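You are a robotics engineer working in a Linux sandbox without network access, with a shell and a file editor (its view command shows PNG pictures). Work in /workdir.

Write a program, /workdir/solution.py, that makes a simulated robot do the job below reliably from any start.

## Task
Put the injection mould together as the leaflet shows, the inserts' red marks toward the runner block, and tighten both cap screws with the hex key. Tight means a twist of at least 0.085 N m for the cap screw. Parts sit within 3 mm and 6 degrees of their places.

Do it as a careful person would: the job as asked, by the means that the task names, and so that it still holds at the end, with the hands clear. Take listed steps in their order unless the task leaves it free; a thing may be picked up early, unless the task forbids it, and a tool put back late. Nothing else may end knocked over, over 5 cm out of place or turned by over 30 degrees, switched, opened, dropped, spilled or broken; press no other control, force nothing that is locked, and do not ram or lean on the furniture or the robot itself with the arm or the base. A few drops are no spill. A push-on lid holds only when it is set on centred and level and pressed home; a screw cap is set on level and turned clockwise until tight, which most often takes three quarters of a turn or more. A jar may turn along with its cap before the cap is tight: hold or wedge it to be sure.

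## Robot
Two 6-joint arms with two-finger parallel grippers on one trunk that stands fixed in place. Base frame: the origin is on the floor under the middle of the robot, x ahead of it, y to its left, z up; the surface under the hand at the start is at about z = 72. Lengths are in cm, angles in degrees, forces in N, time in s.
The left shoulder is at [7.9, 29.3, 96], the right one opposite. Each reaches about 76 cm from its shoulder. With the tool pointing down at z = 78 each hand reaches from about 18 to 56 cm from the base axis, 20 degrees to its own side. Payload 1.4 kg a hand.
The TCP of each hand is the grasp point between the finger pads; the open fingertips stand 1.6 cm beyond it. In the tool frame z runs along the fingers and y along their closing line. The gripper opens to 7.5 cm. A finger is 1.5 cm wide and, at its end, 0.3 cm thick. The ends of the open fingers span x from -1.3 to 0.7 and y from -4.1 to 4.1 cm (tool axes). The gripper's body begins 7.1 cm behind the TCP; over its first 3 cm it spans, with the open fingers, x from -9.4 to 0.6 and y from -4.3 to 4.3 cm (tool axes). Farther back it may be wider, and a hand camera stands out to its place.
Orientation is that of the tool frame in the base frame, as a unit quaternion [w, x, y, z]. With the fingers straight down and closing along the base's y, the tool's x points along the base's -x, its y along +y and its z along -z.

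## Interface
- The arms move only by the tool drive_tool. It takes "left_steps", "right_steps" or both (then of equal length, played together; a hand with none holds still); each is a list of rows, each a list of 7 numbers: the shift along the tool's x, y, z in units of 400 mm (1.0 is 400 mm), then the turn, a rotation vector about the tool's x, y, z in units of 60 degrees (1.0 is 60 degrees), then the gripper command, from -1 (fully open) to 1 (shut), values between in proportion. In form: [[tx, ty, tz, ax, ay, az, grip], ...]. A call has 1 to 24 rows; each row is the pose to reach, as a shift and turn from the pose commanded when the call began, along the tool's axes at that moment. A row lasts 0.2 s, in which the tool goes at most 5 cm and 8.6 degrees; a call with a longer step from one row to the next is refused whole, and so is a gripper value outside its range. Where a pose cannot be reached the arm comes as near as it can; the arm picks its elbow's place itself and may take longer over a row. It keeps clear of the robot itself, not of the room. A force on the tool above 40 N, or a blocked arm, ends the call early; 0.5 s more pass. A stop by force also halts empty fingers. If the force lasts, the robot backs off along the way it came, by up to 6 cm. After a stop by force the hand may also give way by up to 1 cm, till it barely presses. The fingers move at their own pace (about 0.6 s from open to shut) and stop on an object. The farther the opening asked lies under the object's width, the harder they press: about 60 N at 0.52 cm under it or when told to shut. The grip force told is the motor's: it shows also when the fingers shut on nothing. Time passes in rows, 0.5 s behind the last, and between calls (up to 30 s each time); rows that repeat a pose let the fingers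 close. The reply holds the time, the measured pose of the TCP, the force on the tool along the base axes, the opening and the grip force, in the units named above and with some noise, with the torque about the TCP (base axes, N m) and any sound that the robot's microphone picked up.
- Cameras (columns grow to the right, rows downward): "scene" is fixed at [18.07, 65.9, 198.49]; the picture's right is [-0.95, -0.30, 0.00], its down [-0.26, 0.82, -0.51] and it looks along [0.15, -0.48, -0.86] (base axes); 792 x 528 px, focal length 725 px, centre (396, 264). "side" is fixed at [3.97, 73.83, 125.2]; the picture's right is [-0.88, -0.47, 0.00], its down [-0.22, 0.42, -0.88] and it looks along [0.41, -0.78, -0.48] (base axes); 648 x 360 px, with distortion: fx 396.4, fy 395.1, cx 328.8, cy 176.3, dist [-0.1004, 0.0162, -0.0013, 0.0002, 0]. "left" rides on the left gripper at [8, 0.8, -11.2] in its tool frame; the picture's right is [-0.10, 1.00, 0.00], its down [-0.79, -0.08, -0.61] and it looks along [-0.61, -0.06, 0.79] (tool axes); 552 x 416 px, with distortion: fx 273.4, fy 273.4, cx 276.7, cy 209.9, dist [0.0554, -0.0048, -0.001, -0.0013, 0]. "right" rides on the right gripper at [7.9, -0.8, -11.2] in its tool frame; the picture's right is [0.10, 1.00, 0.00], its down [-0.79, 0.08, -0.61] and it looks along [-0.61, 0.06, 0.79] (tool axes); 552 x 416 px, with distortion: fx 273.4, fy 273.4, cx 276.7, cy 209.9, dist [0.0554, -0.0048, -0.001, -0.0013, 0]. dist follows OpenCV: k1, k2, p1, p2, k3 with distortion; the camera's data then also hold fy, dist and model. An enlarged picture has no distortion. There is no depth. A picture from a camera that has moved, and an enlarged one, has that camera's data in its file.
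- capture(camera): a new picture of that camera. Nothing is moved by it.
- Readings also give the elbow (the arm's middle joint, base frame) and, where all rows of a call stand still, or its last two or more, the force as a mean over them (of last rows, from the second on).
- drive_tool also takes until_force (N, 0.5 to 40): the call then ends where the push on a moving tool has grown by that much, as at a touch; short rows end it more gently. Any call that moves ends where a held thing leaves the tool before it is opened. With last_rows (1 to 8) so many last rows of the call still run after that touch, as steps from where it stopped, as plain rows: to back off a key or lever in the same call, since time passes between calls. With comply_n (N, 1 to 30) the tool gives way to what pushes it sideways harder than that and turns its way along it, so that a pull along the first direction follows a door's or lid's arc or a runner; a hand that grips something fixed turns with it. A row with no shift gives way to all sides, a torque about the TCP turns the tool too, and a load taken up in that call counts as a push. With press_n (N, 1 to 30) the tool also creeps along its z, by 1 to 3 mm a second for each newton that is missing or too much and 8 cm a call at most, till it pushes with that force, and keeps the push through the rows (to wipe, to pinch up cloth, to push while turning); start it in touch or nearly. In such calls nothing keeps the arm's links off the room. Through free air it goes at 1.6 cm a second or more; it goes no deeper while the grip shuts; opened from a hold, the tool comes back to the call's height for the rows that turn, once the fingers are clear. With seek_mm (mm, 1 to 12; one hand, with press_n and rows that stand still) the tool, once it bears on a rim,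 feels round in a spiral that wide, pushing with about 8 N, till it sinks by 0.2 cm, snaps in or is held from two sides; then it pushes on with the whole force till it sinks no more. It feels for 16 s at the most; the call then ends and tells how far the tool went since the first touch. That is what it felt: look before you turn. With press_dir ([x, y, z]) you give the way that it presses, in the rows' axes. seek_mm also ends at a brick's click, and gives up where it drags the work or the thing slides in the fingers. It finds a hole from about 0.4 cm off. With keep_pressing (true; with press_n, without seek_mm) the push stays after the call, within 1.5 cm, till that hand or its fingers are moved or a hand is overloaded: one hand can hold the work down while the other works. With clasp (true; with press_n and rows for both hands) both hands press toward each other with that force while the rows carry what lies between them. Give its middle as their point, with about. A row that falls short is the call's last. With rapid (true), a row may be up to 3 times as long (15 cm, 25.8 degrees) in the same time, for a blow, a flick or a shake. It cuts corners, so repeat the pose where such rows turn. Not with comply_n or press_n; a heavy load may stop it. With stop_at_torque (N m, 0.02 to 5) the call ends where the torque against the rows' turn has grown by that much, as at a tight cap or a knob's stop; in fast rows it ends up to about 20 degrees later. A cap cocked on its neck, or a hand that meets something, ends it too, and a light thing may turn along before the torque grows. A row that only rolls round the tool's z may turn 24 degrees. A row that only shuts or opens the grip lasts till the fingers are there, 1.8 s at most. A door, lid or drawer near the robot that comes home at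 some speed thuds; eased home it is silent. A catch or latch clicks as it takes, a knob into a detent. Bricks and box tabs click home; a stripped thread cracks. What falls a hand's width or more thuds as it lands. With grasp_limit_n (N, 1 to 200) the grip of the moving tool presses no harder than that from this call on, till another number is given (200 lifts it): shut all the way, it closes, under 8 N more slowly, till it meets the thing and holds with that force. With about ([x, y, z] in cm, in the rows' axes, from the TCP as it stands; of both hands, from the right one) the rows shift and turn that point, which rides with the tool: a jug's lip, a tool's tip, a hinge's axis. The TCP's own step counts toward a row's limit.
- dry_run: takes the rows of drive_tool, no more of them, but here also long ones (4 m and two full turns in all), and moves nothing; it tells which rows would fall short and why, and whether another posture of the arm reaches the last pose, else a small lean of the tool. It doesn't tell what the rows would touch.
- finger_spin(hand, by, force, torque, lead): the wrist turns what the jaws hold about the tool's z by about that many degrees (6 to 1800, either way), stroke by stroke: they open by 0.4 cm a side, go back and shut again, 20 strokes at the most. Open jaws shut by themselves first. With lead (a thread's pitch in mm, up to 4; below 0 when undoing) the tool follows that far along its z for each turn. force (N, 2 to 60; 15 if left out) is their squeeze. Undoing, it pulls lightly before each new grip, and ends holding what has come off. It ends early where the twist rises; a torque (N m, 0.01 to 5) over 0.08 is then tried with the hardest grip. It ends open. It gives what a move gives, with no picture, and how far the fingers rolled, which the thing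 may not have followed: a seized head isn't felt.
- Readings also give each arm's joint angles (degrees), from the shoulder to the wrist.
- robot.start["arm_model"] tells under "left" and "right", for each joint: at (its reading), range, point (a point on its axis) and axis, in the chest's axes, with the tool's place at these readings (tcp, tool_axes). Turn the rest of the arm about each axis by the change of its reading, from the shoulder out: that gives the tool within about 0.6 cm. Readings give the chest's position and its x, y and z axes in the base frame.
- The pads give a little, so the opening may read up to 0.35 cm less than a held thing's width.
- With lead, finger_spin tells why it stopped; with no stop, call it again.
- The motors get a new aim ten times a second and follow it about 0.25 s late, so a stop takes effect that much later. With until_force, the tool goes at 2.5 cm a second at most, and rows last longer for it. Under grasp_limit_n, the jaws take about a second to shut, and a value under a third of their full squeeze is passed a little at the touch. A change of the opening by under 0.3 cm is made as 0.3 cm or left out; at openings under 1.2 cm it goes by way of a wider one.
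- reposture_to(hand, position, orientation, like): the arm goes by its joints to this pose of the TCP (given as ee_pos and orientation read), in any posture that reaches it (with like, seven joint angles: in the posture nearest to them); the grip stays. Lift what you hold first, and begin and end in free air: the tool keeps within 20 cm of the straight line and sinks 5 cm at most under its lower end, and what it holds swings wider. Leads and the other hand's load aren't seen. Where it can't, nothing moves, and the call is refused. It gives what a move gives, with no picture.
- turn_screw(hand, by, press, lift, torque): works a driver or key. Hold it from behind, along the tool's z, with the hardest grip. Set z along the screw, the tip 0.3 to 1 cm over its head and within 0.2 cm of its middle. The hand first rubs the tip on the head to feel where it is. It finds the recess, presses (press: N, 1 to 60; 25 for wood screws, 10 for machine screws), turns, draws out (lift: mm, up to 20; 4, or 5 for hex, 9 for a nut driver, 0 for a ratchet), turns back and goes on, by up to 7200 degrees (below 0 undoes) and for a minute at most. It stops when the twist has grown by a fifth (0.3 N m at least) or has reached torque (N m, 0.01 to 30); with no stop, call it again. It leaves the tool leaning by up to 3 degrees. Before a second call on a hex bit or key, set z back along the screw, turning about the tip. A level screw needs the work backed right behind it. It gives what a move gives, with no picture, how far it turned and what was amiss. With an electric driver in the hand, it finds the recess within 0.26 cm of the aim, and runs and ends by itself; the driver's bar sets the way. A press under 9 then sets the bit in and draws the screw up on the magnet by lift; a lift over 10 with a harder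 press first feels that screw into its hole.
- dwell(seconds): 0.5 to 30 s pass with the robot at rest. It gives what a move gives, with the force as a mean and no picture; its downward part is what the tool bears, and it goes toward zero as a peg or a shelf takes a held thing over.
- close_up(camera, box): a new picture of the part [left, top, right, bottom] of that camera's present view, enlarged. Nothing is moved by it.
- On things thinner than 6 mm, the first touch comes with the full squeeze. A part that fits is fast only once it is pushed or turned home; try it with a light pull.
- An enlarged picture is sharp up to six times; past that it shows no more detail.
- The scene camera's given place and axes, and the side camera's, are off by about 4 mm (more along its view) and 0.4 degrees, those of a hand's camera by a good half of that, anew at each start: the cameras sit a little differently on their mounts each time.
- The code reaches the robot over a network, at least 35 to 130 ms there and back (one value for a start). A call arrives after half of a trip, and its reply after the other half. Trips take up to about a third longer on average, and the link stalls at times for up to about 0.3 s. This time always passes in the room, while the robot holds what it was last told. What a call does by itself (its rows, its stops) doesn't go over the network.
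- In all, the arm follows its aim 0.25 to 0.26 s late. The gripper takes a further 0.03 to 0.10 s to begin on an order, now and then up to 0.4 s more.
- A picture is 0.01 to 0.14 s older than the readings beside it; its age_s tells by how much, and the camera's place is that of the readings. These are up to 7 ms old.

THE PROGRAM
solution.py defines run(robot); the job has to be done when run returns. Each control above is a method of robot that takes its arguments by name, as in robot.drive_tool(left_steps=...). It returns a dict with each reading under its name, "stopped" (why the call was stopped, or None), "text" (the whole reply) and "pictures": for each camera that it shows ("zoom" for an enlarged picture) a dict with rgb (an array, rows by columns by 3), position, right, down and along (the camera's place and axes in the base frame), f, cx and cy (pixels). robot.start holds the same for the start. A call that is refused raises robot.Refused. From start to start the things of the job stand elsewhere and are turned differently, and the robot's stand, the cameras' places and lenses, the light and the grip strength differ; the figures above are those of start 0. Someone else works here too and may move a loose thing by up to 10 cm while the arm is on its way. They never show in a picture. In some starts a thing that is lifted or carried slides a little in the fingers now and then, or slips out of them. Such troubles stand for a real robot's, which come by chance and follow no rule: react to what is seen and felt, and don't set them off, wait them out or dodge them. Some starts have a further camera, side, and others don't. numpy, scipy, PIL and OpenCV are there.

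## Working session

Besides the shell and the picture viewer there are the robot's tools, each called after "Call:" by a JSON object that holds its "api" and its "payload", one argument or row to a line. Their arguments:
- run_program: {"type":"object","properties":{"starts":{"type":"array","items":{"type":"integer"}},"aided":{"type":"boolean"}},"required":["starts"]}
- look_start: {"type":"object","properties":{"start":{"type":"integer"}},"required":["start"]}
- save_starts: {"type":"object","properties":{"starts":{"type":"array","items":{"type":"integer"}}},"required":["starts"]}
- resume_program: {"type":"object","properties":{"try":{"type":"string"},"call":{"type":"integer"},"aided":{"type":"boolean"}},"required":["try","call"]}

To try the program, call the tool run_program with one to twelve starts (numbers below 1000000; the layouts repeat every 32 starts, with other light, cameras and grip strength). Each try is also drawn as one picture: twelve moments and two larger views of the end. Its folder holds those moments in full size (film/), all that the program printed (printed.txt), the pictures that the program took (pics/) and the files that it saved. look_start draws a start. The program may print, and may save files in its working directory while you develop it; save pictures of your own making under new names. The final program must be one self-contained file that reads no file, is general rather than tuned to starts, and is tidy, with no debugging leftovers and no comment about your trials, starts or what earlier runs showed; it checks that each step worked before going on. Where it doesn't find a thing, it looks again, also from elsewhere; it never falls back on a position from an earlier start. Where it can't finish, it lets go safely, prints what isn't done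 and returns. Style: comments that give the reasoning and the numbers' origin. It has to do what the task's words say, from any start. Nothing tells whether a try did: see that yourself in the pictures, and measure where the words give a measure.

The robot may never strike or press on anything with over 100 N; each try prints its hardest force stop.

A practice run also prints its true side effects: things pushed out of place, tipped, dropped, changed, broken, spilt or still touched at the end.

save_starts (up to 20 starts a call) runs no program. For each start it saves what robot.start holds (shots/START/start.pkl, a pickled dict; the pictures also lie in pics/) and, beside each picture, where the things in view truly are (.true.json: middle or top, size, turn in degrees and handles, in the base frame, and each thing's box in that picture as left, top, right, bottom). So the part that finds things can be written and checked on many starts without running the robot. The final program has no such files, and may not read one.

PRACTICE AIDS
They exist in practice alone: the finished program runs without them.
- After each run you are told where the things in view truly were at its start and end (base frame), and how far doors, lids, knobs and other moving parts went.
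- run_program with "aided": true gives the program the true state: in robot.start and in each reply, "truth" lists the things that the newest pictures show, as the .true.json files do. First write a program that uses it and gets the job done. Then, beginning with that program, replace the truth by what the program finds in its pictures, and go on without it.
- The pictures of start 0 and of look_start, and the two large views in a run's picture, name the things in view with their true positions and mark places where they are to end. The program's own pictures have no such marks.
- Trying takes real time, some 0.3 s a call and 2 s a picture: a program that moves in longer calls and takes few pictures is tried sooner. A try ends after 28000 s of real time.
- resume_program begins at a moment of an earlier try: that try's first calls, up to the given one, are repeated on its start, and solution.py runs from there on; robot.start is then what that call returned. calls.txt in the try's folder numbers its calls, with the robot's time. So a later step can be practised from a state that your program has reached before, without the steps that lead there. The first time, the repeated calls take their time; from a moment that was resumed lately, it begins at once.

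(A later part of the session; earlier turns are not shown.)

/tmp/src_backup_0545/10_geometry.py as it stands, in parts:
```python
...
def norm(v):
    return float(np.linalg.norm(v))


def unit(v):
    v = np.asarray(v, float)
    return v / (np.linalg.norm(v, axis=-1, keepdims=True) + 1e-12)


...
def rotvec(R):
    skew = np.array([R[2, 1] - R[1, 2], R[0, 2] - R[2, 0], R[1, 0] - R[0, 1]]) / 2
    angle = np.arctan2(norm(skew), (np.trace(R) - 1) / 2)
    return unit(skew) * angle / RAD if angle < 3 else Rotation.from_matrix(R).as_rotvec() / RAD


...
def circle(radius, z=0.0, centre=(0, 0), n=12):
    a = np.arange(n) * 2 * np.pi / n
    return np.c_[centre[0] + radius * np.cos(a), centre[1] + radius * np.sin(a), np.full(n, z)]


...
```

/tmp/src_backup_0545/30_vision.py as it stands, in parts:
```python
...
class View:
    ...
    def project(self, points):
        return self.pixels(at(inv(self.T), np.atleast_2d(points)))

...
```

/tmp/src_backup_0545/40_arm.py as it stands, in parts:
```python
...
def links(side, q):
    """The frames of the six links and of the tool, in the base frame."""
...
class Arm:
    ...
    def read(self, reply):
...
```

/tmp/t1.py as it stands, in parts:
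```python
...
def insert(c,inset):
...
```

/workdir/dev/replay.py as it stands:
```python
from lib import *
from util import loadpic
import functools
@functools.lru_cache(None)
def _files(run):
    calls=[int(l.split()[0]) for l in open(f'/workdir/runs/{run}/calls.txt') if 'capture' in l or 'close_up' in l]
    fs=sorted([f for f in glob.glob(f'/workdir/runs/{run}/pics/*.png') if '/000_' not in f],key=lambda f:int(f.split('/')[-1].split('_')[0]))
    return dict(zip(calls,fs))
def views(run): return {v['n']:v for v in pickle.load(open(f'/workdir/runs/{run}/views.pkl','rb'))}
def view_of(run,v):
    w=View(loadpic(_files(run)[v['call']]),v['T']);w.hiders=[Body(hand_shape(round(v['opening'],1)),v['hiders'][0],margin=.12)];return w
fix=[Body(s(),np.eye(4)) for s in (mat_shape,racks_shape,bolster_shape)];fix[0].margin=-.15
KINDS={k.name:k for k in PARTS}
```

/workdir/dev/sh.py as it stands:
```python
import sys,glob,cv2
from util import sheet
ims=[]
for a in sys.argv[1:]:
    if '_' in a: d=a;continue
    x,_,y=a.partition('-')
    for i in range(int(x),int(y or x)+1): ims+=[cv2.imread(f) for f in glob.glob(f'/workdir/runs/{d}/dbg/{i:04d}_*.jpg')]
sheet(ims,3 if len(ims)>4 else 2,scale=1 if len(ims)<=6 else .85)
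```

```bash
cd /workdir && ./p dev/sh.py 041_start5 1440 1443 1444 && cp /tmp/a.png /tmp/b.png; for r in 041_start5 041_start6 041_start12 040_start21 041_start0 041_start1 041_start10 041_start4; do echo "# $r"; awk '/=== STEP 19/{f=1} f' runs/$r/log.txt | grep -E "^(< (line_up|try_rim|seat)|PRINT|> seat)" | awk '/^> seat/{print "--";next} {print}' | cut -c1-100 | head -24; done
```

```text
# 041_start5
--
< line_up [ 0.37 -7.14  6.75] [0.16 0.2 ] 128.0 [0.0, 0.9, -0.3] t 1895.8
< try_rim [ 0.11 -6.77  5.83] [1.66 1.57] 127.9 [-1.3, -0.7, 6.3] t 1903.1
< line_up [-0.15 -7.77  6.58] [-0.27  0.21] 128.2 [1.5, -1.4, -2.8] t 1912.2
< try_rim [-0.54 -7.68  5.34] [0.17 1.72] 128.2 [-1.1, 0.8, 4.4] t 1919.4
< seat [-0.46 -7.7   5.52] [-0.04  1.6 ] 128.2 [-1.1, 0.8, 4.4] t 1919.4
PRINT the hex key has missed the screw
--
< line_up [ 0.3  -7.11  6.68] [0.03 0.4 ] 128.3 [-1.0, 0.8, -0.5] t 1973.8
< try_rim [ 0.13 -6.82  5.8 ] [1.37 1.55] 128.3 [-1.4, 0.5, 7.3] t 1981.0
< line_up [ 0.13 -7.43  6.62] [0.02 0.38] 128.3 [0.5, 0.4, -1.7] t 1987.3
< try_rim [-0.06 -7.09  5.48] [1.05 1.25] 128.8 [0.0, 0.7, 4.1] t 1994.5
< seat [ 0.04 -7.11  5.7 ] [1.36 0.81] 128.7 [0.0, 0.7, 4.1] t 1994.5
--
< line_up [0.35 7.   6.91] [0.51 0.33] 111.0 [-2.8, 0.4, -2.7] t 2097.2
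< try_rim [-1.14  6.62  4.16] [-0.42  4.58] 110.8 [-0.1, -0.1, 3.6] t 2104.3
< seat [-1.09  6.66  4.28] [-0.43  4.5 ] 110.7 [-0.1, -0.1, 3.6] t 2104.3
PRINT the hex key has missed the screw
PRINT the right hand doesn't get to its place
PRINT no hex key is to be found
PRINT Not done: tightening a cap screw
# 041_start6
--
< line_up [ 0.28 -6.94  6.5 ] [ 0.37 -0.27] 177.5 [0.6, -0.6, 0.2] t 1993.4
< try_rim [-0.04 -6.58  5.86] [1.77 1.05] 176.9 [0.8, -0.6, 7.2] t 2000.8
< line_up [ 0.16 -6.72  6.35] [1.69 0.13] 177.0 [1.0, -0.5, -0.3] t 2007.7
< try_rim [-0.35 -6.37  5.88] [2.94 2.05] 176.5 [-0.4, 0.2, 7.1] t 2015.0
< line_up [ 0.4  -6.85  6.77] [ 0.56 -0.09] 176.9 [1.8, 0.1, -0.2] t 2026.2
< try_rim [-0.11 -6.5   5.87] [1.63 1.86] 176.6 [1.0, 0.2, 7.5] t 2033.5
< line_up [ 0.18 -6.82  6.21] [0.77 0.9 ] 176.7 [2.0, -1.5, -0.6] t 2037.6
< try_rim [ 0.06 -6.54  5.88] [1.88 1.78] 176.1 [-0.3, -0.2, 7.2] t 2044.9
< line_up [ 0.08 -6.74  6.29] [1.13 1.23] 176.6 [0.1, 0.2, -0.4] t 2050.4
< try_rim [-0.25 -6.42  5.88] [2.55 2.56] 175.8 [1.4, -0.4, 5.6] t 2057.8
< line_up [ 0.36 -6.79  6.85] [ 0.72 -0.53] 177.1 [-0.1, 0.5, -0.6] t 2069.0
< try_rim [-0.33 -6.37  5.84] [2.39 1.93] 176.4 [3.2, -1.8, 6.7] t 2076.4
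< line_up [ 0.32 -6.83  6.62] [ 0.78 -0.2 ] 177.3 [0.6, 0.5, 0.2] t 2086.1
< try_rim [-0.18 -6.5   5.89] [2.08 1.72] 176.7 [1.5, 0.4, 7.4] t 2093.4
PRINT the hex key doesn't go in
--
< line_up [ 0.32 -6.91  6.55] [0.28 0.13] 176.9 [0.0, -0.6, -0.6] t 2156.3
< try_rim [-0.26 -6.63  5.88] [1.14 2.19] 176.4 [-0.5, -0.4, 6.9] t 2163.6
< line_up [ 0.2  -6.96  6.3 ] [0.31 0.76] 176.5 [0.7, 0.1, -0.3] t 2167.8
< try_rim [-0.21 -6.65  5.89] [1.47 2.31] 175.9 [2.3, -1.5, 7.5] t 2175.1
< line_up [ 0.13 -7.    6.23] [0.59 0.94] 176.2 [2.2, -0.6, -1.4] t 2179.3
< try_rim [-0.24 -6.85  5.69] [1.58 2.22] 175.8 [1.7, -1.1, 6.8] t 2186.6
< line_up [ 0.17 -6.05  6.41] [0.48 0.1 ] 176.8 [0.3, -0.7, -0.7] t 2205.2
# 041_start12
--
< line_up [ 0.35 -6.97  6.67] [ 0.37 -0.08] 102.4 [-1.0, 0.4, -0.3] t 1638.8
< try_rim [ 0.11 -6.74  5.66] [1.36 0.26] 102.8 [-8.1, -2.5, 15.5] t 1645.9
< line_up [ 1.1  -6.6   6.54] [ 0.87 -0.02] 102.3 [0.3, -0.8, 0.9] t 1658.5
< try_rim [ 0.79 -6.51  5.25] [1.25 0.92] 102.6 [1.2, 0.3, 5.3] t 1665.7
< seat [ 0.91 -6.33  5.34] [1.35 0.69] 102.6 [1.2, 0.3, 5.3] t 1665.7
PRINT the hex key has missed the screw
--
< line_up [ 0.43 -6.98  6.82] [ 0.46 -0.46] 103.1 [-0.5, 0.1, -0.5] t 1719.9
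< try_rim [-0.01 -6.92  5.45] [0.9  0.57] 103.3 [-6.0, -2.0, 13.7] t 1727.0
< seat [ 0.15 -6.84  5.65] [ 1.07 -0.08] 103.2 [-6.0, -2.0, 13.7] t 1727.0
--
< line_up [ 0.29 -7.04  6.58] [0.37 0.36] 151.4 [0.0, 0.0, -0.5] t 1788.5
< try_rim [-0.1  -6.79  5.49] [1.2  1.77] 151.5 [0.6, -2.7, 8.4] t 1795.7
< seat [-0.08 -6.86  5.63] [1.28 1.8 ] 151.5 [0.6, -2.7, 8.4] t 1795.7
--
< line_up [0.23 7.06 6.58] [ 0.39 -0.18] 179.7 [2.5, -0.5, -0.3] t 1879.5
< try_rim [-0.17  7.15  5.51] [0.8  1.35] 179.5 [1.8, -1.2, 6.7] t 1886.6
< seat [-0.1   7.15  5.64] [1.04 1.31] 179.3 [1.8, -1.2, 6.7] t 1886.6
PRINT the hex key has slipped out of the fingers
PRINT The mould is together, and both cap screws are tight.
# 040_start21
--
< line_up [ 0.25 -7.01  6.66] [-0.2  -0.61] 157.2 [0.7, -0.7, -0.6] t 2071.1
< try_rim [-0.2  -6.72  5.81] [0.83 0.74] 157.3 [0.3, -1.4, 6.9] t 2078.3
< line_up [ 0.33 -7.14  6.82] [-0.48 -0.82] 157.0 [0.3, 0.1, -1.9] t 2085.2
< try_rim [-0.1  -6.89  5.82] [0.42 0.26] 157.3 [1.5, -1.3, 6.7] t 2092.4
< line_up [ 0.04 -7.2   6.26] [-0.21 -0.11] 157.1 [1.3, -0.2, -1.7] t 2098.9
< try_rim [-0.1  -7.01  5.83] [0.56 0.45] 157.1 [0.6, -0.7, 6.8] t 2106.2
< line_up [ 0.22 -7.18  6.39] [-0.13 -0.56] 157.0 [0.7, -0.2, -0.6] t 2109.1
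< try_rim [ 0.09 -6.99  5.68] [ 0.33 -0.08] 157.1 [-1.4, 0.2, 5.4] t 2116.3
< line_up [ 0.32 -6.43  6.69] [-0.12 -0.43] 157.2 [4.1, -0.4, -0.6] t 2127.4
< try_rim [-0.4  -6.43  5.22] [-0.03  1.64] 157.3 [0.2, -1.6, 6.3] t 2134.6
< seat [-0.3  -6.36  5.43] [0.44 1.53] 157.3 [0.2, -1.6, 6.3] t 2134.6
PRINT the hex key has missed the screw
--
< line_up [ 0.27 -7.    6.7 ] [ 0.51 -0.58] 156.6 [0.4, 0.2, -0.8] t 2193.8
< try_rim [ 0.09 -7.01  5.46] [0.75 0.02] 156.7 [-0.2, -0.8, 5.3] t 2201.1
< seat [ 0.18 -6.98  5.62] [ 0.92 -0.11] 156.7 [-0.2, -0.8, 5.3] t 2201.1
--
< line_up [0.35 7.11 6.85] [ 0.22 -0.76] 143.4 [2.5, 0.7, -1.8] t 2283.0
< try_rim [-0.03  7.01  5.44] [-0.3   0.23] 143.6 [-0.4, -2.0, 6.8] t 2290.2
< seat [0.1  7.04 5.63] [ 0.01 -0.05] 143.6 [-0.4, -2.0, 6.8] t 2290.2
PRINT The mould is together, and both cap screws are tight.
# 041_start0
--
< line_up [ 0.42 -7.    6.72] [0.05 0.09] 136.9 [1.1, -0.2, -0.2] t 1824.8
< try_rim [-0.01 -6.72  5.54] [0.77 1.64] 137.0 [-1.3, -2.0, 7.3] t 1832.0
< seat [ 0.07 -6.79  5.63] [0.79 1.42] 137.0 [-1.3, -2.0, 7.3] t 1832.0
--
< line_up [0.27 7.18 6.65] [-0.22 -0.11] 135.6 [-0.2, 0.1, -0.2] t 1922.9
< try_rim [-0.06  7.25  5.5 ] [-0.34  0.76] 135.9 [0.6, -0.7, 5.7] t 1930.0
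< seat [0.08 7.22 5.64] [-0.08  0.48] 135.8 [0.6, -0.7, 5.7] t 1930.0
PRINT The mould is together, and both cap screws are tight.
# 041_start1
--
< line_up [ 0.16 -7.05  6.39] [0.16 0.23] 131.3 [-0.2, 0.1, -0.6] t 1938.5
< try_rim [-0.03 -6.68  5.52] [1.45 0.97] 131.3 [-0.2, -2.1, 7.4] t 1945.9
< seat [ 0.05 -6.7   5.56] [1.32 0.85] 131.3 [-0.2, -2.1, 7.4] t 1945.9
--
< line_up [0.31 6.97 6.73] [0.7 0.2] 151.5 [-2.6, 0.4, 0.0] t 2032.1
< try_rim [-0.2   7.15  5.55] [1.37 2.13] 151.3 [0.7, -1.3, 6.6] t 2039.2
< seat [-0.06  7.17  5.59] [1.37 1.98] 151.5 [0.7, -1.3, 6.6] t 2039.2
PRINT The mould is together, and both cap screws are tight.
# 041_start10
--
< line_up [ 0.2  -7.    6.57] [ 0.13 -0.4 ] 149.4 [1.1, -0.2, -1.0] t 1753.8
< try_rim [-0.04 -6.95  5.45] [0.38 0.4 ] 149.5 [0.9, -1.0, 6.8] t 1760.9
< seat [ 0.02 -6.98  5.62] [0.39 0.31] 149.6 [0.9, -1.0, 6.8] t 1760.9
--
< line_up [0.22 7.01 6.63] [-0.1  0. ] -168.0 [-4.0, -0.1, -0.7] t 1829.5
< try_rim [-0.18  7.04  5.44] [-0.04  1.51] -168.2 [3.3, -0.2, 6.4] t 1836.7
< seat [-0.1   6.98  5.63] [0.17 1.52] -168.3 [3.3, -0.2, 6.4] t 1836.7
PRINT The mould is together, and both cap screws are tight.
# 041_start4
--
< line_up [ 0.28 -7.12  6.84] [ 0.1 -0.5] 108.6 [-0.2, -0.5, -2.0] t 1678.8
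< try_rim [-0.01 -6.92  5.48] [0.63 0.56] 109.1 [0.4, 0.3, 4.6] t 1685.9
< seat [ 0.1  -6.89  5.6 ] [0.56 0.35] 109.2 [0.4, 0.3, 4.6] t 1685.9
--
< line_up [ 0.21 -7.1   6.71] [ 0.14 -0.55] 149.5 [1.5, 0.3, -1.6] t 1752.2
< try_rim [-0.09 -6.72  5.48] [1.52 0.81] 149.4 [1.7, -1.0, 5.9] t 1759.4
< seat [-0.01 -6.8   5.65] [1.65 0.88] 149.4 [1.7, -1.0, 5.9] t 1759.4
--
< line_up [0.18 7.03 6.66] [0.13 0.18] 150.4 [-1.0, 0.1, -1.2] t 1840.2
< try_rim [-0.17  7.22  5.45] [0.66 1.07] 151.0 [1.2, -1.2, 7.1] t 1847.3
< seat [-0.03  7.21  5.57] [0.77 0.89] 150.9 [1.2, -1.2, 7.1] t 1847.3
PRINT The mould is together, and both cap screws are tight.
```

View /tmp/b.png

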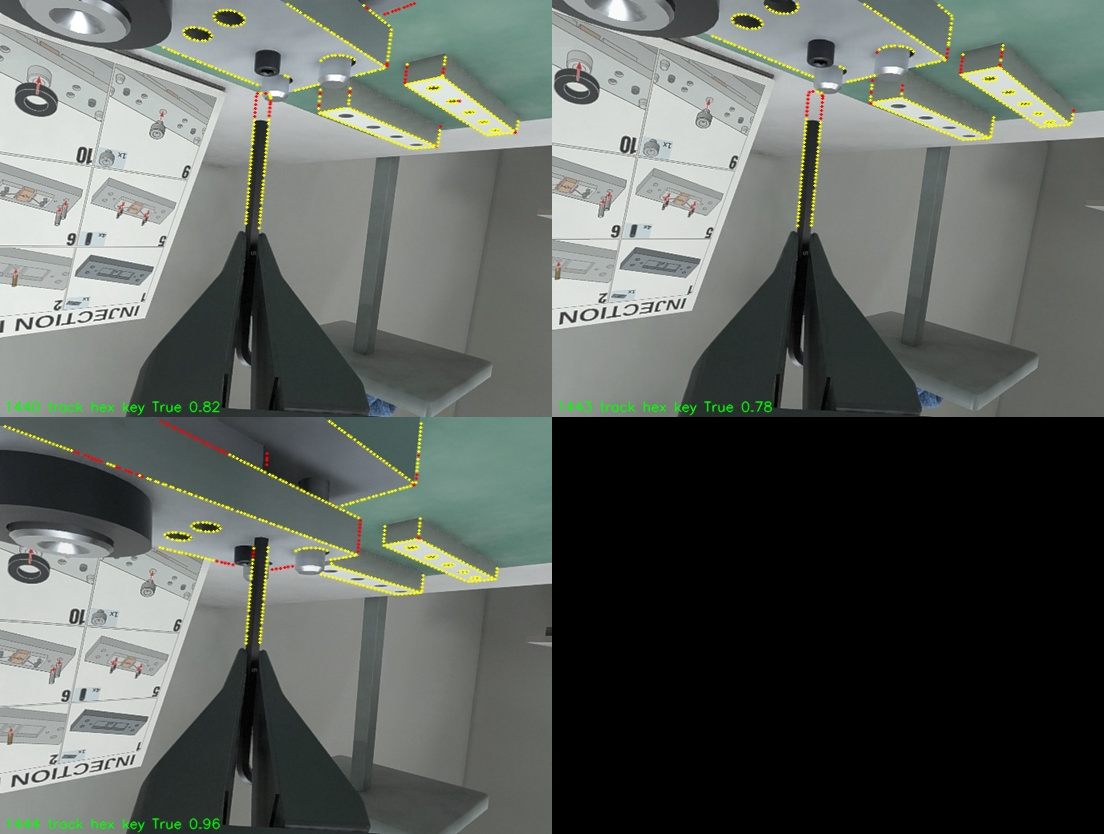

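```bash
cd /workdir && awk '/=== STEP 19/{f=1} f' runs/041_start6/log.txt | grep -E "^(FLATS|PRINT|> (take|seat|try_rim)|  track)" | awk '/^> try_rim/{print prev; getline; print; next} /^FLATS|^PRINT|^> take/{print} {prev=$0}' | cut -c1-130 | head -50; awk '/=== STEP 20/{f=1} f' runs/041_start5/log.txt | grep -v certainty | sed -n '/> take/,/> seat/p' | grep -E "track|PRINT|>" | head -40 | cut -c1-140
```

```text
FLATS [ 0.01 -6.94  2.3 ] 27.436417867493873 [([39.5, -16.5, 76.9], 87.0)]
> take hex key
  track #1062 hex key True 0.89/55 [-0.   -0.05  0.03 -0.32 -0.17 -0.03]
  track #1063 hex key True 0.90/50 [-0.01 -0.01  0.   -0.06 -0.03 -0.01]
  track #1068 hex key True 0.87/55 [ 0.01 -0.05  0.03 -0.39 -0.16 -0.02]
  track #1069 hex key True 0.92/50 [-0.   -0.01  0.   -0.06 -0.04 -0.01]
  track #1076 hex key True 0.89/55 [-0.01 -0.04  0.02 -0.3  -0.05 -0.01]
  track #1077 hex key True 0.82/50 [-0.01 -0.01  0.   -0.03 -0.1  -0.02]
  track #1080 hex key True 0.76/55 [ 0.02 -0.03  0.02 -0.16 -0.28 -0.04]
  track #1081 hex key True 0.78/50 [ 0.02  0.    0.    0.05 -0.26 -0.04]
  track #1085 hex key True 0.78/55 [ 0.03 -0.03  0.02 -0.2  -0.34 -0.04]
  track #1086 hex key True 0.78/50 [ 0.01 -0.    0.    0.04 -0.23 -0.04]
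  track #1093 hex key True 0.76/55 [ 0.02 -0.02  0.02 -0.14 -0.25 -0.03]
  track #1094 hex key True 0.80/49 [ 0.01 -0.    0.    0.01 -0.18 -0.03]
  track #1100 hex key True 0.84/55 [ 0.03 -0.03  0.03 -0.25 -0.3  -0.04]
  track #1101 hex key True 0.80/50 [ 0.02 -0.    0.    0.01 -0.17 -0.02]
PRINT the hex key doesn't go in
FLATS [ 0.01 -6.94  2.3 ] 27.105261600055385 [([39.5, -16.5, 76.9], 87.0)]
> take hex key
  track #1123 hex key True 0.88/56 [-0.01  0.   -0.01  0.08 -0.08 -0.02]
  track #1124 hex key True 0.90/50 [ 0.   -0.    0.    0.01 -0.11 -0.02]
  track #1127 hex key True 0.87/55 [-0.    0.01 -0.01  0.12 -0.11 -0.02]
  track #1128 hex key True 0.90/50 [ 0.   -0.01  0.   -0.02 -0.1  -0.02]
  track #1131 hex key True 0.87/55 [-0.    0.01 -0.01  0.1  -0.09 -0.02]
  track #1132 hex key True 0.85/48 [ 0.   -0.    0.   -0.   -0.11 -0.02]
  track #1139 hex key True 0.87/55 [-0.01  0.   -0.01  0.03 -0.   -0.  ]
  track #1140 hex key True 0.86/44 [-0.01 -0.02  0.   -0.11  0.05  0.01]
PRINT the hex key has missed the screw
FLATS [ 0.01 -6.94  2.3 ] 26.98684209605203 [([39.5, -16.5, 76.9], 86.0), ([39.5, -2.5, 76.9], -108.0)]
> take hex key
  track #1165 hex key True 0.91/55 [-0.    0.   -0.01  0.02 -0.04 -0.01]
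  track #1166 hex key True 0.89/46 [-0.01 -0.01  0.   -0.07  0.04  0.  ]
FLATS [ 0.01 -6.94  2.3 ] 17.707233003699585 [([39.5, -16.5, 76.9], 79.0), ([39.5, -2.5, 76.9], -108.0)]
> take hex key
  track #1190 hex key True 0.89/57 [ 0.02 -0.07  0.04 -0.57 -0.2  -0.01]
  track #1191 hex key True 0.91/46 [-0.01 -0.01  0.   -0.1  -0.01 -0.  ]
FLATS [ 0.01 -6.94  2.3 ] -3.0561401966421067 [([39.5, -16.5, 76.9], 59.0)]
FLATS [-0.01  6.98  2.31] 13.480214111088541 [([39.5, -16.5, 76.9], 59.0)]
> take hex key
  track #1222 hex key True 0.96/55 [ 0.01 -0.02  0.02 -0.02 -0.28 -0.06]
  track #1223 hex key True 0.98/43 [-0.   -0.    0.    0.08 -0.2  -0.05]
FLATS [-0.01  6.98  2.31] 4.497591288290643 [([39.5, -16.4, 76.9], 59.0)]
PRINT The mould is together, and both cap screws are tight.
> take hex key
  track #1428 hex key True 0.99/111 [ 0.01  0.   -0.    0.28 -0.06 -0.03]
  track #1429 hex key True 0.99/143 [-0.01 -0.01  0.07  0.29 -0.1  -0.  ]
    jerk [ 0.34 -0.65 -0.  ] -> [ 0.08 -0.05 -1.09  0.97 -0.72  0.  ]
  track #1430 hex key True 0.98/146 [ 0.03  0.01 -0.03  0.35  0.14 -0.05]
  track #1431 hex key True 0.99/135 [-0.05 -0.02  0.1   0.11 -0.31  0.02]
    jerk [ 0.21 -0.69 -0.  ] -> [ 0.09 -0.08 -1.02  0.46 -0.51 -0.  ]
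  track #1432 hex key True 0.98/137 [ 0.04 -0.05 -0.08  0.34  0.21 -0.02]
  track #1433 hex key True 0.97/130 [-0.03 -0.05  0.03  0.13 -0.25  0.05]
  track #1434 hex key True 0.98/164 [ 0.12  0.04  0.06  0.26  0.08 -0.03]
    jerk [-0.59 -0.29  0.  ] -> [ 0.12 -0.02 -0.97 -0.06 -0.12  0.01]
  track #1435 hex key True 0.99/169 [-0.01  0.01 -0.08  0.21  0.16  0.  ]
  track #1436 hex key True 0.98/170 [ 0.02  0.02  0.03  0.18 -0.07  0.  ]
  track #1437 hex key True 0.97/169 [-0.04  0.03 -0.02  0.25 -0.03 -0.  ]
  track #1438 hex key True 0.75/106 [ 0.02  0.02 -0.    0.12 -0.08  0.02]
> work_key cap screw
> seat
> take hex key
  track #1453 hex key True 0.98/86 [-0.01 -0.03  0.63  0.38  0.25 -0.17]
  track #1454 hex key True 0.98/141 [ 0.06 -0.07  0.1   0.02 -0.38  0.07]
    jerk [ 0.44 -0.94 -0.  ] -> [ 0.11 -0.03 -1.31  1.   -0.59 -0.  ]
  track #1455 hex key True 0.99/139 [ 0.04 -0.02 -0.07  0.26  0.17 -0.09]
  track #1456 hex key True 0.98/167 [ 0.01 -0.04  0.09  0.21 -0.02  0.06]
    jerk [-1.11 -0.57 -0.  ] -> [ 0.08 -0.04 -1.82 -0.1  -0.59 -0.  ]
  track #1457 hex key True 0.98/125 [ 0.02 -0.02 -0.04  0.24  0.02 -0.09]
  track #1458 hex key True 0.97/128 [ 0.07 -0.06  0.05 -0.04 -0.11  0.1 ]
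  track #1459 hex key True 0.99/151 [ 0.05  0.02 -0.05  0.1   0.18 -0.01]
  track #1460 hex key True 0.99/144 [ 0.   -0.02  0.01 -0.01 -0.1   0.02]
  track #1461 hex key True 0.99/138 [-0.02 -0.02 -0.01 -0.03  0.03  0.03]
    jerk [ 0.69 -0.    0.  ] -> [ 0.11 -0.04 -0.85  0.82 -0.01  0.  ]
  track #1462 hex key True 0.98/121 [-0.   -0.03 -0.1   0.12  0.12  0.01]
    jerk [ 1.24 -0.    0.  ] -> [ 0.01 -0.05 -1.51  1.02  0.02 -0.  ]
  track #1463 hex key True 0.88/147 [ 0.33  0.08 -0.03  0.14 -0.26 -0.15]
    jerk [1.93 0.75 0.  ] -> [ 0.03 -0.03 -1.3   0.86  0.59 -0.  ]
  track #1464 hex key True 0.82/131 [ 0.01  0.04  0.    0.23  0.02 -0.19]
    jerk [2.69 0.   0.  ] -> [ 0.02 -0.12 -0.81  0.41  0.01 -0.  ]
  track #1465 hex key True 0.81/145 [ 0.    0.04 -0.    0.27 -0.01 -0.23]
    jerk [3.3 0.  0. ] -> [ 0.03 -0.04 -1.01  0.71 -0.01  0.  ]
  track #1466 hex key True 0.82/158 [ 0.01  0.04  0.01  0.22 -0.   -0.2 ]
    jerk [3.74 0.   0.  ] -> [ 0.01 -0.07 -1.59  0.7  -0.    0.  ]
```

```bash
cd /workdir && ./p dev/sh.py 041_start5 1438 1451 1453 1458 1462 1466; awk '/=== STEP 20/{f=1} f' runs/041_start5/log.txt | grep -v certainty | sed -n '/track #1453/,/PRINT/p' | cut -c1-170 | head -50
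```

```text
  track #1453 hex key True 0.98/86 [-0.01 -0.03  0.63  0.38  0.25 -0.17]
    follow 4 [-0.86  4.73 -3.45  0.12  0.59  1.12] err [ 0.17  0.57 -1.94  1.38  0.21 -0.02] tip [ 0.3  -0.08  0.36]
  track #1454 hex key True 0.98/141 [ 0.06 -0.07  0.1   0.02 -0.38  0.07]
    jerk [ 0.44 -0.94 -0.  ] -> [ 0.11 -0.03 -1.31  1.   -0.59 -0.  ]
  track #1455 hex key True 0.99/139 [ 0.04 -0.02 -0.07  0.26  0.17 -0.09]
    follow 2 [-0.42 -1.02  4.64 -3.49  0.37 -0.05] err [ 0.22  0.78 -0.92  0.97  0.11  0.06] tip [ 0.02  0.26 -0.15]
  track #1456 hex key True 0.98/167 [ 0.01 -0.04  0.09  0.21 -0.02  0.06]
    jerk [-1.11 -0.57 -0.  ] -> [ 0.08 -0.04 -1.82 -0.1  -0.59 -0.  ]
  track #1457 hex key True 0.98/125 [ 0.02 -0.02 -0.04  0.24  0.02 -0.09]
    follow 1 [-0.41 -0.3   1.36  0.12  0.44  0.05] err [ 0.15  0.29 -1.46  1.19  0.07 -0.06] tip [ 0.22 -0.06  0.38]
  track #1458 hex key True 0.97/128 [ 0.07 -0.06  0.05 -0.04 -0.11  0.1 ]
    follow 3 [ 0.01  0.78  2.21 -3.52 -0.07 -0.27] err [ 0.08  0.52 -1.72  1.41  0.07 -0.43] tip [ 0.21 -0.09  0.31]
  track #1459 hex key True 0.99/151 [ 0.05  0.02 -0.05  0.1   0.18 -0.01]
    follow 1 [-0.05 -0.42  1.85 -1.36 -0.08  0.62] err [ 0.01  0.11 -1.26  0.85  0.17 -0.31] tip [ 0.26 -0.21  0.42]
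  track #1460 hex key True 0.99/144 [ 0.   -0.02  0.01 -0.01 -0.1   0.02]
    follow 2 [-0.03 -0.58  2.51 -1.78 -0.2   0.21] err [ 0.04  0.17 -1.81  1.09  0.11 -0.11] tip [ 0.37 -0.33  0.55]
  track #1461 hex key True 0.99/138 [-0.02 -0.02 -0.01 -0.03  0.03  0.03]
    jerk [ 0.69 -0.    0.  ] -> [ 0.11 -0.04 -0.85  0.82 -0.01  0.  ]
  track #1462 hex key True 0.98/121 [-0.   -0.03 -0.1   0.12  0.12  0.01]
    jerk [ 1.24 -0.    0.  ] -> [ 0.01 -0.05 -1.51  1.02  0.02 -0.  ]
  track #1463 hex key True 0.88/147 [ 0.33  0.08 -0.03  0.14 -0.26 -0.15]
    jerk [1.93 0.75 0.  ] -> [ 0.03 -0.03 -1.3   0.86  0.59 -0.  ]
  track #1464 hex key True 0.82/131 [ 0.01  0.04  0.    0.23  0.02 -0.19]
    jerk [2.69 0.   0.  ] -> [ 0.02 -0.12 -0.81  0.41  0.01 -0.  ]
  track #1465 hex key True 0.81/145 [ 0.    0.04 -0.    0.27 -0.01 -0.23]
    jerk [3.3 0.  0. ] -> [ 0.03 -0.04 -1.01  0.71 -0.01  0.  ]
  track #1466 hex key True 0.82/158 [ 0.01  0.04  0.01  0.22 -0.   -0.2 ]
    jerk [3.74 0.   0.  ] -> [ 0.01 -0.07 -1.59  0.7  -0.    0.  ]
  track #1467 hex key True 0.84/177 [-0.02  0.02 -0.01  0.12 -0.06 -0.1 ]
    jerk [5.02 0.   0.  ] -> [ 0.02 -0.08 -2.39  1.2   0.   -0.  ]
  track #1468 hex key True 0.88/175 [ 0.04 -0.03  0.3  -0.07 -0.07  0.04]
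    jerk [ 6.01 -0.    0.  ] -> [-0.01 -0.22 -1.31  0.6   0.    0.  ]
  track #1469 hex key True 0.89/169 [-0.04  0.03  0.   -0.05 -0.06 -0.04]
    jerk [ 7.08 -0.    0.  ] -> [ 0.01 -0.04 -1.71  0.81  0.01 -0.  ]
  track #1470 hex key True 0.82/186 [ 0.03  0.   -0.18  0.12  0.05 -0.06]
    jerk [8.4 0.  0. ] -> [ 0.05 -0.27 -1.79  0.7   0.01 -0.  ]
  track #1471 hex key True 0.88/203 [-0.01  0.02 -0.04  0.25  0.06 -0.18]
    jerk [9.75 0.   0.  ] -> [ 0.03 -0.19 -1.99  0.9  -0.02  0.01]
  track #1472 hex key True 0.84/207 [ 0.02  0.02  0.03  0.18  0.   -0.15]
PRINT the right hand doesn't get to its place
```

View /tmp/a.png

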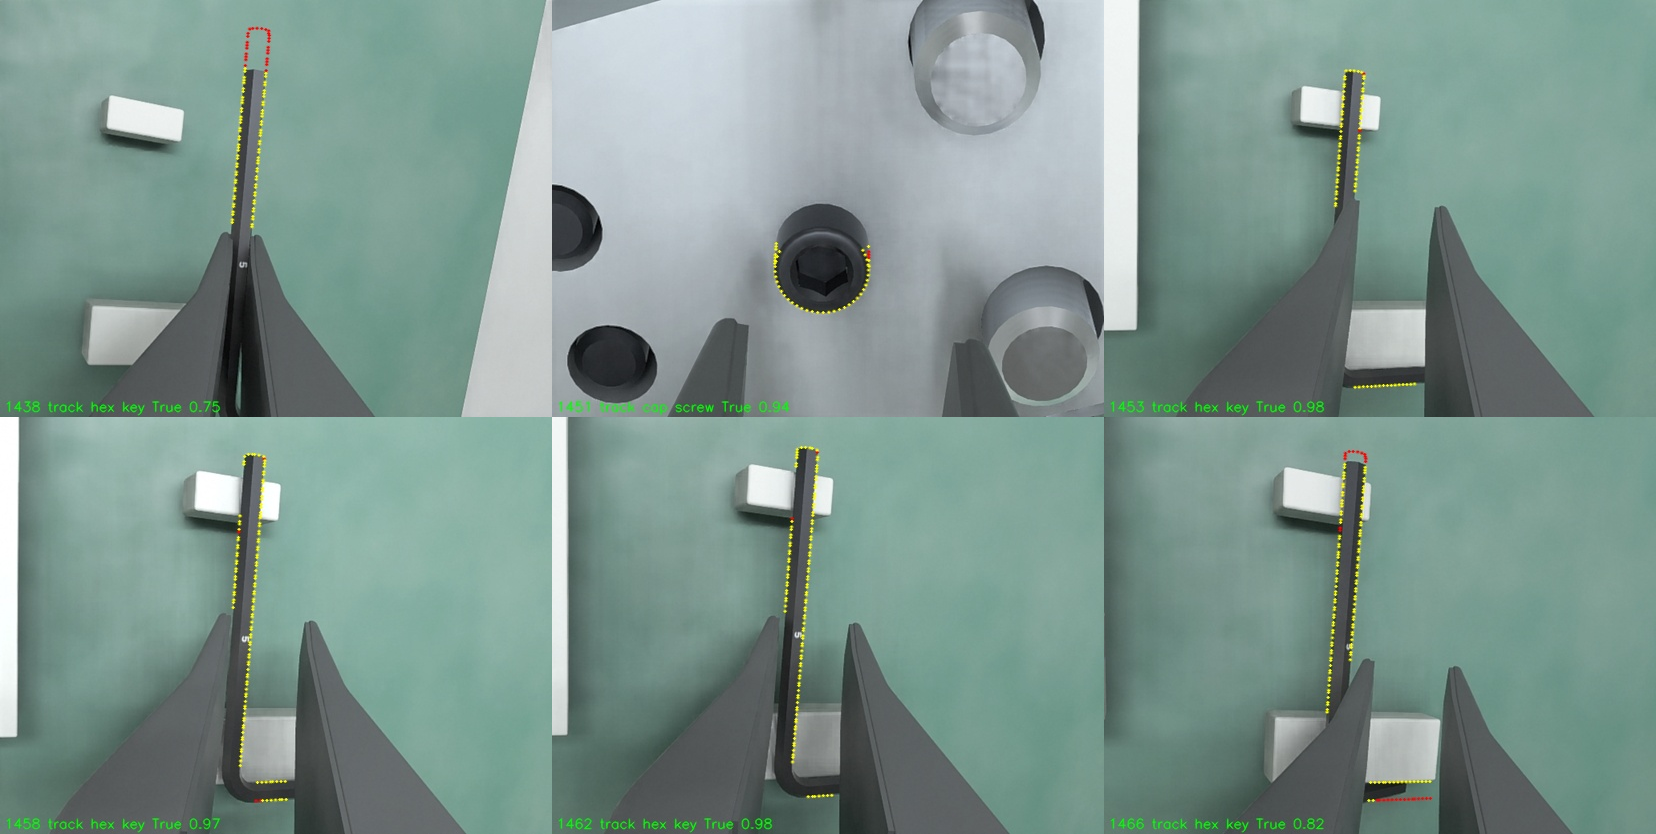

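```bash
cd /workdir && ./p - <<'E'
import pickle,numpy as np
np.set_printoptions(precision=2,suppress=True,linewidth=170)
for run in ('041_start5','041_start1','041_start27'):
    M=pickle.load(open(f'runs/{run}/moves.pkl','rb'))
    print(run,len(M))
    rows=[(i,m[3][-1],m[4]-m[3][-1],np.sign(m[3][-1]-m[2])) for i,m in enumerate(M) if m[0]=='right' and m[1] is None]
    for chunk in np.array_split(np.arange(len(rows)),14):
        r=[rows[k] for k in chunk]
        print('  ',r[0][0],np.mean([x[1] for x in r],0).round(0),np.mean([x[2] for x in r],0))
E
grep -c reposture runs/041_start5/calls.txt; grep -n "TEXT" runs/041_start5/log.txt | cut -c1-200
```

```text
041_start5 816
   0 [ 0. 30. 89. 51.  0.  5.] [-0.   -0.23  0.02  0.   -0.01 -0.05]
   64 [ 22.  50.  78.  41.   6. -25.] [-0.02  0.02 -0.14  0.09  0.03  0.02]
   141 [  5.  37. 101.  33.   1.  -0.] [ 0.04 -0.09 -0.16  0.09  0.09 -0.03]
   229 [  9.  33. 102.  44.  -2.  28.] [-0.03  0.17 -0.41  0.25 -0.01  0.19]
   268 [13. 34. 99. 45. -0. 37.] [-0.08  0.19 -0.43  0.28  0.07  0.19]
   307 [-23.  50.  80.  53.  13.   3.] [ 0.05  0.25 -0.64  0.52  0.01  0.03]
   390 [-21.  37.  83.  56.   5.  -4.] [-0.    0.38 -1.26  0.78  0.02 -0.01]
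   445 [-9. 27. 93. 50. -2.  5.] [-0.08  0.26 -1.2   0.78  0.07  0.07]
   499 [-6. 24. 97. 52. -0. 13.] [-0.09  0.17 -1.11  0.75  0.06  0.08]
   557 [-15.  29.  90.  52.  -1.  16.] [-0.07  0.29 -1.24  0.81  0.08  0.05]
   604 [-9. 25. 94. 52. -2. 12.] [-0.14  0.31 -1.4   0.89  0.07  0.08]
   658 [-1. 28. 91. 53.  2. 32.] [-0.22  0.22 -1.36  0.9   0.15  0.11]
   708 [-10.  26.  94.  52.   1.  16.] [-0.14  0.28 -1.36  0.96  0.13  0.12]
   757 [-12.  22.  96.  55.   0.   9.] [-0.11  0.17 -1.26  0.78  0.07  0.04]
041_start1 407
   0 [ 1. 27. 92. 55. -3. 14.] [-0.   -0.22  0.12 -0.09 -0.06 -0.04]
   25 [-17.  25.  95.  53.  -4. -12.] [-0.15 -0.36  0.16 -0.12 -0.    0.13]
   49 [18. 35. 91. 53. -1. 37.] [-0.08 -0.18  0.29 -0.16 -0.01  0.01]
   76 [39. 47. 86. 47. -2. 50.] [-0.09 -0.13  0.38 -0.23  0.03  0.02]
   103 [25. 38. 91. 41.  1. -7.] [-0.09 -0.01 -0.04 -0.04  0.01 -0.03]
   149 [12. 40. 86. 45.  0. -8.] [-0.02 -0.18 -0.02 -0.    0.01 -0.05]
   203 [23. 45. 95. 30. -6.  3.] [-0.04  0.08 -0.01  0.01  0.02  0.07]
   237 [ 9. 35. 97. 49. -2. 25.] [-0.09  0.18 -0.13  0.    0.1   0.11]
   255 [13. 37. 96. 50.  0. 29.] [-0.14  0.33 -0.33  0.15  0.12  0.16]
   272 [ 6. 36. 97. 49.  1.  6.] [-0.07  0.27 -0.15  0.02  0.14  0.27]
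   289 [11. 37. 95. 50.  0. 36.] [-0.06  0.18 -0.2   0.2  -0.02  0.17]
   306 [13. 38. 93. 51.  1. 74.] [-0.06  0.19 -0.26  0.27 -0.01  0.24]
   323 [-8. 49. 81. 38.  2. 16.] [-0.08  0.02 -0.17  0.18  0.01  0.07]
   349 [-33.  59.  66.  62.  26. -29.] [-0.03  0.57 -0.74  0.55 -0.05  0.03]
041_start27 489
   0 [ -7.  18. 102.  53.  -1.   9.] [ 0.01 -0.34  0.01  0.13 -0.05 -0.08]
   29 [-9. 26. 96. 50. -4. -8.] [-0.03 -0.23  0.07 -0.05  0.03 -0.06]
   52 [12. 35. 87. 56.  0. 18.] [-0.01 -0.36  0.26 -0.11 -0.02  0.02]
   85 [28. 37. 98. 45.  1.  8.] [ 0.01 -0.07  0.13 -0.09  0.06 -0.08]
   123 [40. 39. 91. 40.  0.  1.] [-0.08 -0.19  0.06 -0.16  0.09 -0.03]
   170 [20. 46. 79. 42. -7. 17.] [ 0.01 -0.17  0.28 -0.29  0.05 -0.  ]
   222 [  8.  37. 106.  26.  19.  40.] [-0.07  0.    0.16 -0.07  0.06  0.04]
   263 [ 12.  26. 113.  42.   1.  33.] [-0.04  0.13  0.14 -0.13  0.06  0.02]
   281 [ 11.  26. 113.  42.   1.  12.] [-0.12  0.14  0.01 -0.07  0.09  0.19]
   299 [  7.  26. 114.  41.   0.  34.] [-0.15  0.02  0.19 -0.14  0.04  0.18]
   317 [ 12.  28. 110.  43.   1.  32.] [-0.14 -0.12  0.34 -0.22  0.12  0.25]
   335 [ 12.  28. 110.  44.   1.  82.] [-0.1  -0.02  0.2  -0.02  0.04  0.24]
   353 [-34.  55.  75.  59.   9.   1.] [-0.08  0.13 -0.04  0.06  0.04  0.03]
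   388 [-38.  54.  74.  64.  19. -32.] [-0.1   0.19 -0.22  0.19 -0.02  0.13]
2
2:    TEXT 2 right joints allow a turn about the tool's z of: [90.0, -150.0]
4:    TEXT 3 taken
5:    TEXT 5 left joints allow a turn about the tool's z of: [120.0, -120.0]
```

```bash
cd /workdir && ./p - <<'E'
import pickle,numpy as np,glob
np.set_printoptions(precision=1,suppress=True,linewidth=170)
import sys; sys.path.insert(0,'/workdir/dev')
from lib import *
np.set_printoptions(precision=2,suppress=True,linewidth=200)
for d in sorted(glob.glob('runs/041_start*')):
    M=pickle.load(open(f'{d}/moves.pkl','rb'))
    for side,name in ((-1,'right'),(1,'left')):
        E=np.array([(links(side,m[4])[-1]-links(side,m[3][-1])[-1])[:3,3] for m in M if m[0]==name and m[1] is None])
        A=np.array([rotvec(links(side,m[4])[-1][:3,:3]@links(side,m[3][-1])[-1][:3,:3].T) for m in M if m[0]==name and m[1] is None])
        n=6 if side<0 else 2
        print(d[9:],name[0],' '.join(str(np.median(c,0)) for c in np.array_split(E,n)),'|',np.median(A[-len(A)//n:],0))
E
```

```text
start0 r [0.   0.01 0.15] [-0.    0.02  0.08] [-0.04 -0.    0.06] [ 0.   -0.07  0.01] [-0.   -0.05  0.02] [-0.07  0.05  0.02] | [ 0.04  0.04 -0.08]
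start0 l [ 0.01 -0.05  0.06] [ 0.   -0.   -0.02] | [-0.09 -0.03 -0.02]
start1 r [-0.03 -0.05  0.06] [-0.01 -0.07 -0.02] [ 0.07 -0.04  0.03] [ 0.03 -0.03 -0.06] [ 0.01 -0.05 -0.06] [ 0.01 -0.04 -0.04] | [ 0.08  0.17 -0.04]
start1 l [ 0.   -0.05  0.05] [ 0.03 -0.05  0.18] | [-0.06 -0.24 -0.05]
start10 r [-0.02  0.03  0.17] [-0.03  0.02  0.04] [ 0.    0.03 -0.03] [-0.04 -0.01 -0.07] [-0.03  0.   -0.05] [-0.08  0.02  0.02] | [-0.03  0.01 -0.03]
start10 l [ 0.02 -0.06  0.13] [-0.02 -0.06  0.07] | [-0.07 -0.15 -0.03]
start11 r [-0.01  0.01  0.14] [-0.08 -0.    0.07] [-0.02 -0.01  0.11] [-0.04 -0.04  0.02] [-0.04 -0.14  0.04] [-0.06 -0.14  0.07] | [-0.07  0.16  0.03]
start11 l [-0.02 -0.05  0.09] [-0.    0.    0.11] | [-0.04 -0.13 -0.01]
start12 r [ 0.04 -0.02  0.09] [0.13 0.06 0.04] [ 0.01  0.01 -0.14] [ 0.08 -0.01 -0.07] [-0.02  0.01 -0.09] [-0.04 -0.01 -0.06] | [0.1  0.18 0.01]
start12 l [-0.07  0.03  0.09] [ 0.01 -0.03  0.03] | [ 0.01 -0.22 -0.02]
start18 r [ 0.03 -0.01  0.12] [ 0.   -0.02  0.06] [-0.   -0.07 -0.01] [-0.05 -0.08 -0.08] [-0.07 -0.06 -0.07] [-0.11 -0.05 -0.05] | [ 0.01 -0.01 -0.12]
start18 l [-0.03 -0.07  0.11] [-0.06 -0.   -0.03] | [-0.07  0.02 -0.01]
start26 r [-0.04  0.02  0.23] [-0.03  0.01 -0.02] [0.01 0.01 0.01] [ 0.01  0.02 -0.08] [ 0.01  0.04 -0.06] [-0.07  0.05 -0.13] | [0.01 0.06 0.02]
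start26 l [-0.04 -0.    0.1 ] [-0.01 -0.    0.05] | [ 0.04  0.01 -0.02]
start27 r [-0.02  0.01  0.15] [0.01 0.01 0.01] [-0.04  0.02 -0.02] [-0.05 -0.04 -0.08] [-0.08 -0.09 -0.05] [-0.07 -0.05 -0.06] | [ 0.06  0.14 -0.02]
start27 l [-0.01 -0.01  0.07] [-0.11  0.03  0.09] | [ 0.1  -0.04 -0.02]
start4 r [-0.03  0.03  0.14] [-0.03 -0.02  0.06] [-0.04 -0.04  0.04] [-0.01 -0.06 -0.01] [-0.   -0.07  0.02] [-0.05  0.01  0.03] | [ 0.    0.12 -0.05]
start4 l [-0.06  0.02  0.12] [ 0.   -0.03  0.05] | [-0.   -0.24  0.01]
start5 r [0.04 0.   0.08] [ 0.1  -0.01  0.05] [ 0.18 -0.04  0.1 ] [ 0.28 -0.08  0.37] [ 0.3  -0.11  0.39] [ 0.33 -0.1   0.42] | [ 0.16 -0.18 -0.05]
start5 l [ 0.01 -0.03  0.08] [-0.04 -0.04  0.11] | [-0.14 -0.16 -0.01]
start6 r [-0.08  0.07  0.15] [-0.07  0.    0.01] [ 0.03 -0.02  0.08] [-0.03  0.01  0.  ] [-0.05  0.03 -0.04] [-0.03 -0.02 -0.  ] | [-0.01 -0.03 -0.02]
start6 l [-0.   -0.03  0.05] [-0.03 -0.04 -0.03] | [ 0.01  0.05 -0.01]
start8 r [-0.04  0.01  0.15] [-0.04  0.02  0.15] [-0.04  0.   -0.  ] [-0.05  0.01 -0.02] [-0.02 -0.05 -0.03] [-0.02 -0.01 -0.05] | [-0.04  0.05 -0.01]
start8 l [ 0.02 -0.04  0.09] [ 0.04 -0.05  0.04] | [-0.09 -0.05  0.07]
```

```bash
cd /workdir && ./p - <<'E'
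import sys; sys.path.insert(0,'/workdir/dev')
from lib import *
from replay import *
import os,re
for d in sorted(glob.glob('runs/04[01]_start*')):
    run=os.path.basename(d)
    if not os.path.exists(f'{d}/views.pkl'): continue
    V=views(run);L={int(m[1]):m for m in re.finditer(r'track #(\d+) (.*?) (True|False) ([\d.]+)/(\d+) \[(.*)\]',open(f'{d}/log.txt').read())}
    out=[];last=None
    for n,v in V.items():
        if not v['kind']: continue
        if not v['held']: last=None;continue
        tw=np.array(L[n][6].split(),float)
        if v['ok'] and norm(tw[:3])>.3 and (last is None or n-last>12): out.append(f"{n} {v['kind'][:6]} {v['match']:.2f} {tw.round(1)}");last=n
        elif v['ok'] and norm(tw[:3])>.3: last=n
    print(run[2:],'; '.join(out))
E
```

```text
0_start1 1628 hex ke 0.56 [-0.   0.1 -0.3  1.2 -0.1 -0.1]
0_start15 
0_start18 
0_start2 1319 hex ke 0.80 [ 0.2 -0.5 -0.  -3.2 -1.3 -0.2]; 1372 hex ke 0.77 [ 0.1 -0.4 -0.  -1.6 -0.8 -0.2]
0_start21 
0_start26 
0_start27 343 runner 0.74 [ 0.2 -0.  -0.4 -0.8 -3.2 -0.4]
0_start28 1105 hex ke 0.80 [ 0.1 -0.4 -0.  -2.  -0.6 -0. ]
0_start3 907 guide  0.51 [-0.6  0.1 -0.8  0.6  4.2  0. ]
0_start5 1233 cavity 0.52 [-0.3  0.  -0.2 -0.  -1.   0.2]
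0_start7 1302 hex ke 0.79 [ 0.1 -0.4 -0.  -1.7 -0.7 -0.2]
0_start9 
1_start0 468 cavity 0.94 [-0.   0.1 -0.4  3.   0.1 -0. ]
1_start1 
1_start10 
1_start11 818 core p 0.85 [-0.5  0.   0.3  0.5 -0.5 -0.2]
1_start12 
1_start18 
1_start26 
1_start27 
1_start4 
1_start5 
1_start6 743 guide  0.51 [-0.4 -0.1 -0.4 -0.6  3.5 -0. ]; 1168 hex ke 0.81 [ 0.1 -0.4 -0.  -2.4 -1.1 -0.2]; 1195 hex ke 0.85 [ 0.1 -0.4 -0.  -2.  -0.9 -0.1]
1_start8 
```

```bash
cd /workdir && ./p - <<'E'
import sys; sys.path.insert(0,'/workdir/dev')
from lib import *
from replay import *
ims=[]
for run,ns in (('041_start6',(1062,1063,1068,1069,1077,1081,1086,1094,1123,1124,1132,1166)),):
    V=views(run)
    for n in ns:
        v=V[n];w=view_of(run,v);top=np.array([0.01,-6.94,6.0])
        u=w.project(top)[0];k=6
        im=(255*(w.rgb[:,:,::-1]/255.)**.55).astype(np.uint8)
        M=np.array([[k,0,200-k*u[0]],[0,k,170-k*u[1]]]);im=cv2.warpAffine(im,M,(400,400),flags=cv2.INTER_CUBIC)
        for pts,c in ((top+circle(.486,n=40),(0,255,0)),(at(v['P'],circle(.27,n=24)),(0,0,255))):
            for p in w.project(pts): cv2.circle(im,tuple(np.round(M@np.r_[p,1]).astype(int)),1,c,-1)
        s=unit(top-w.T[:3,3])
        cv2.putText(im,f"{n} {v['P'][:3,3]} s{s.round(1)}",(2,392),0,.45,(0,255,255),1);ims.append(im)
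cv2.imwrite('/tmp/a.png',np.vstack([np.hstack(ims[i:i+4]) for i in range(0,12,4)]))
E
```

```text
(no output)
```

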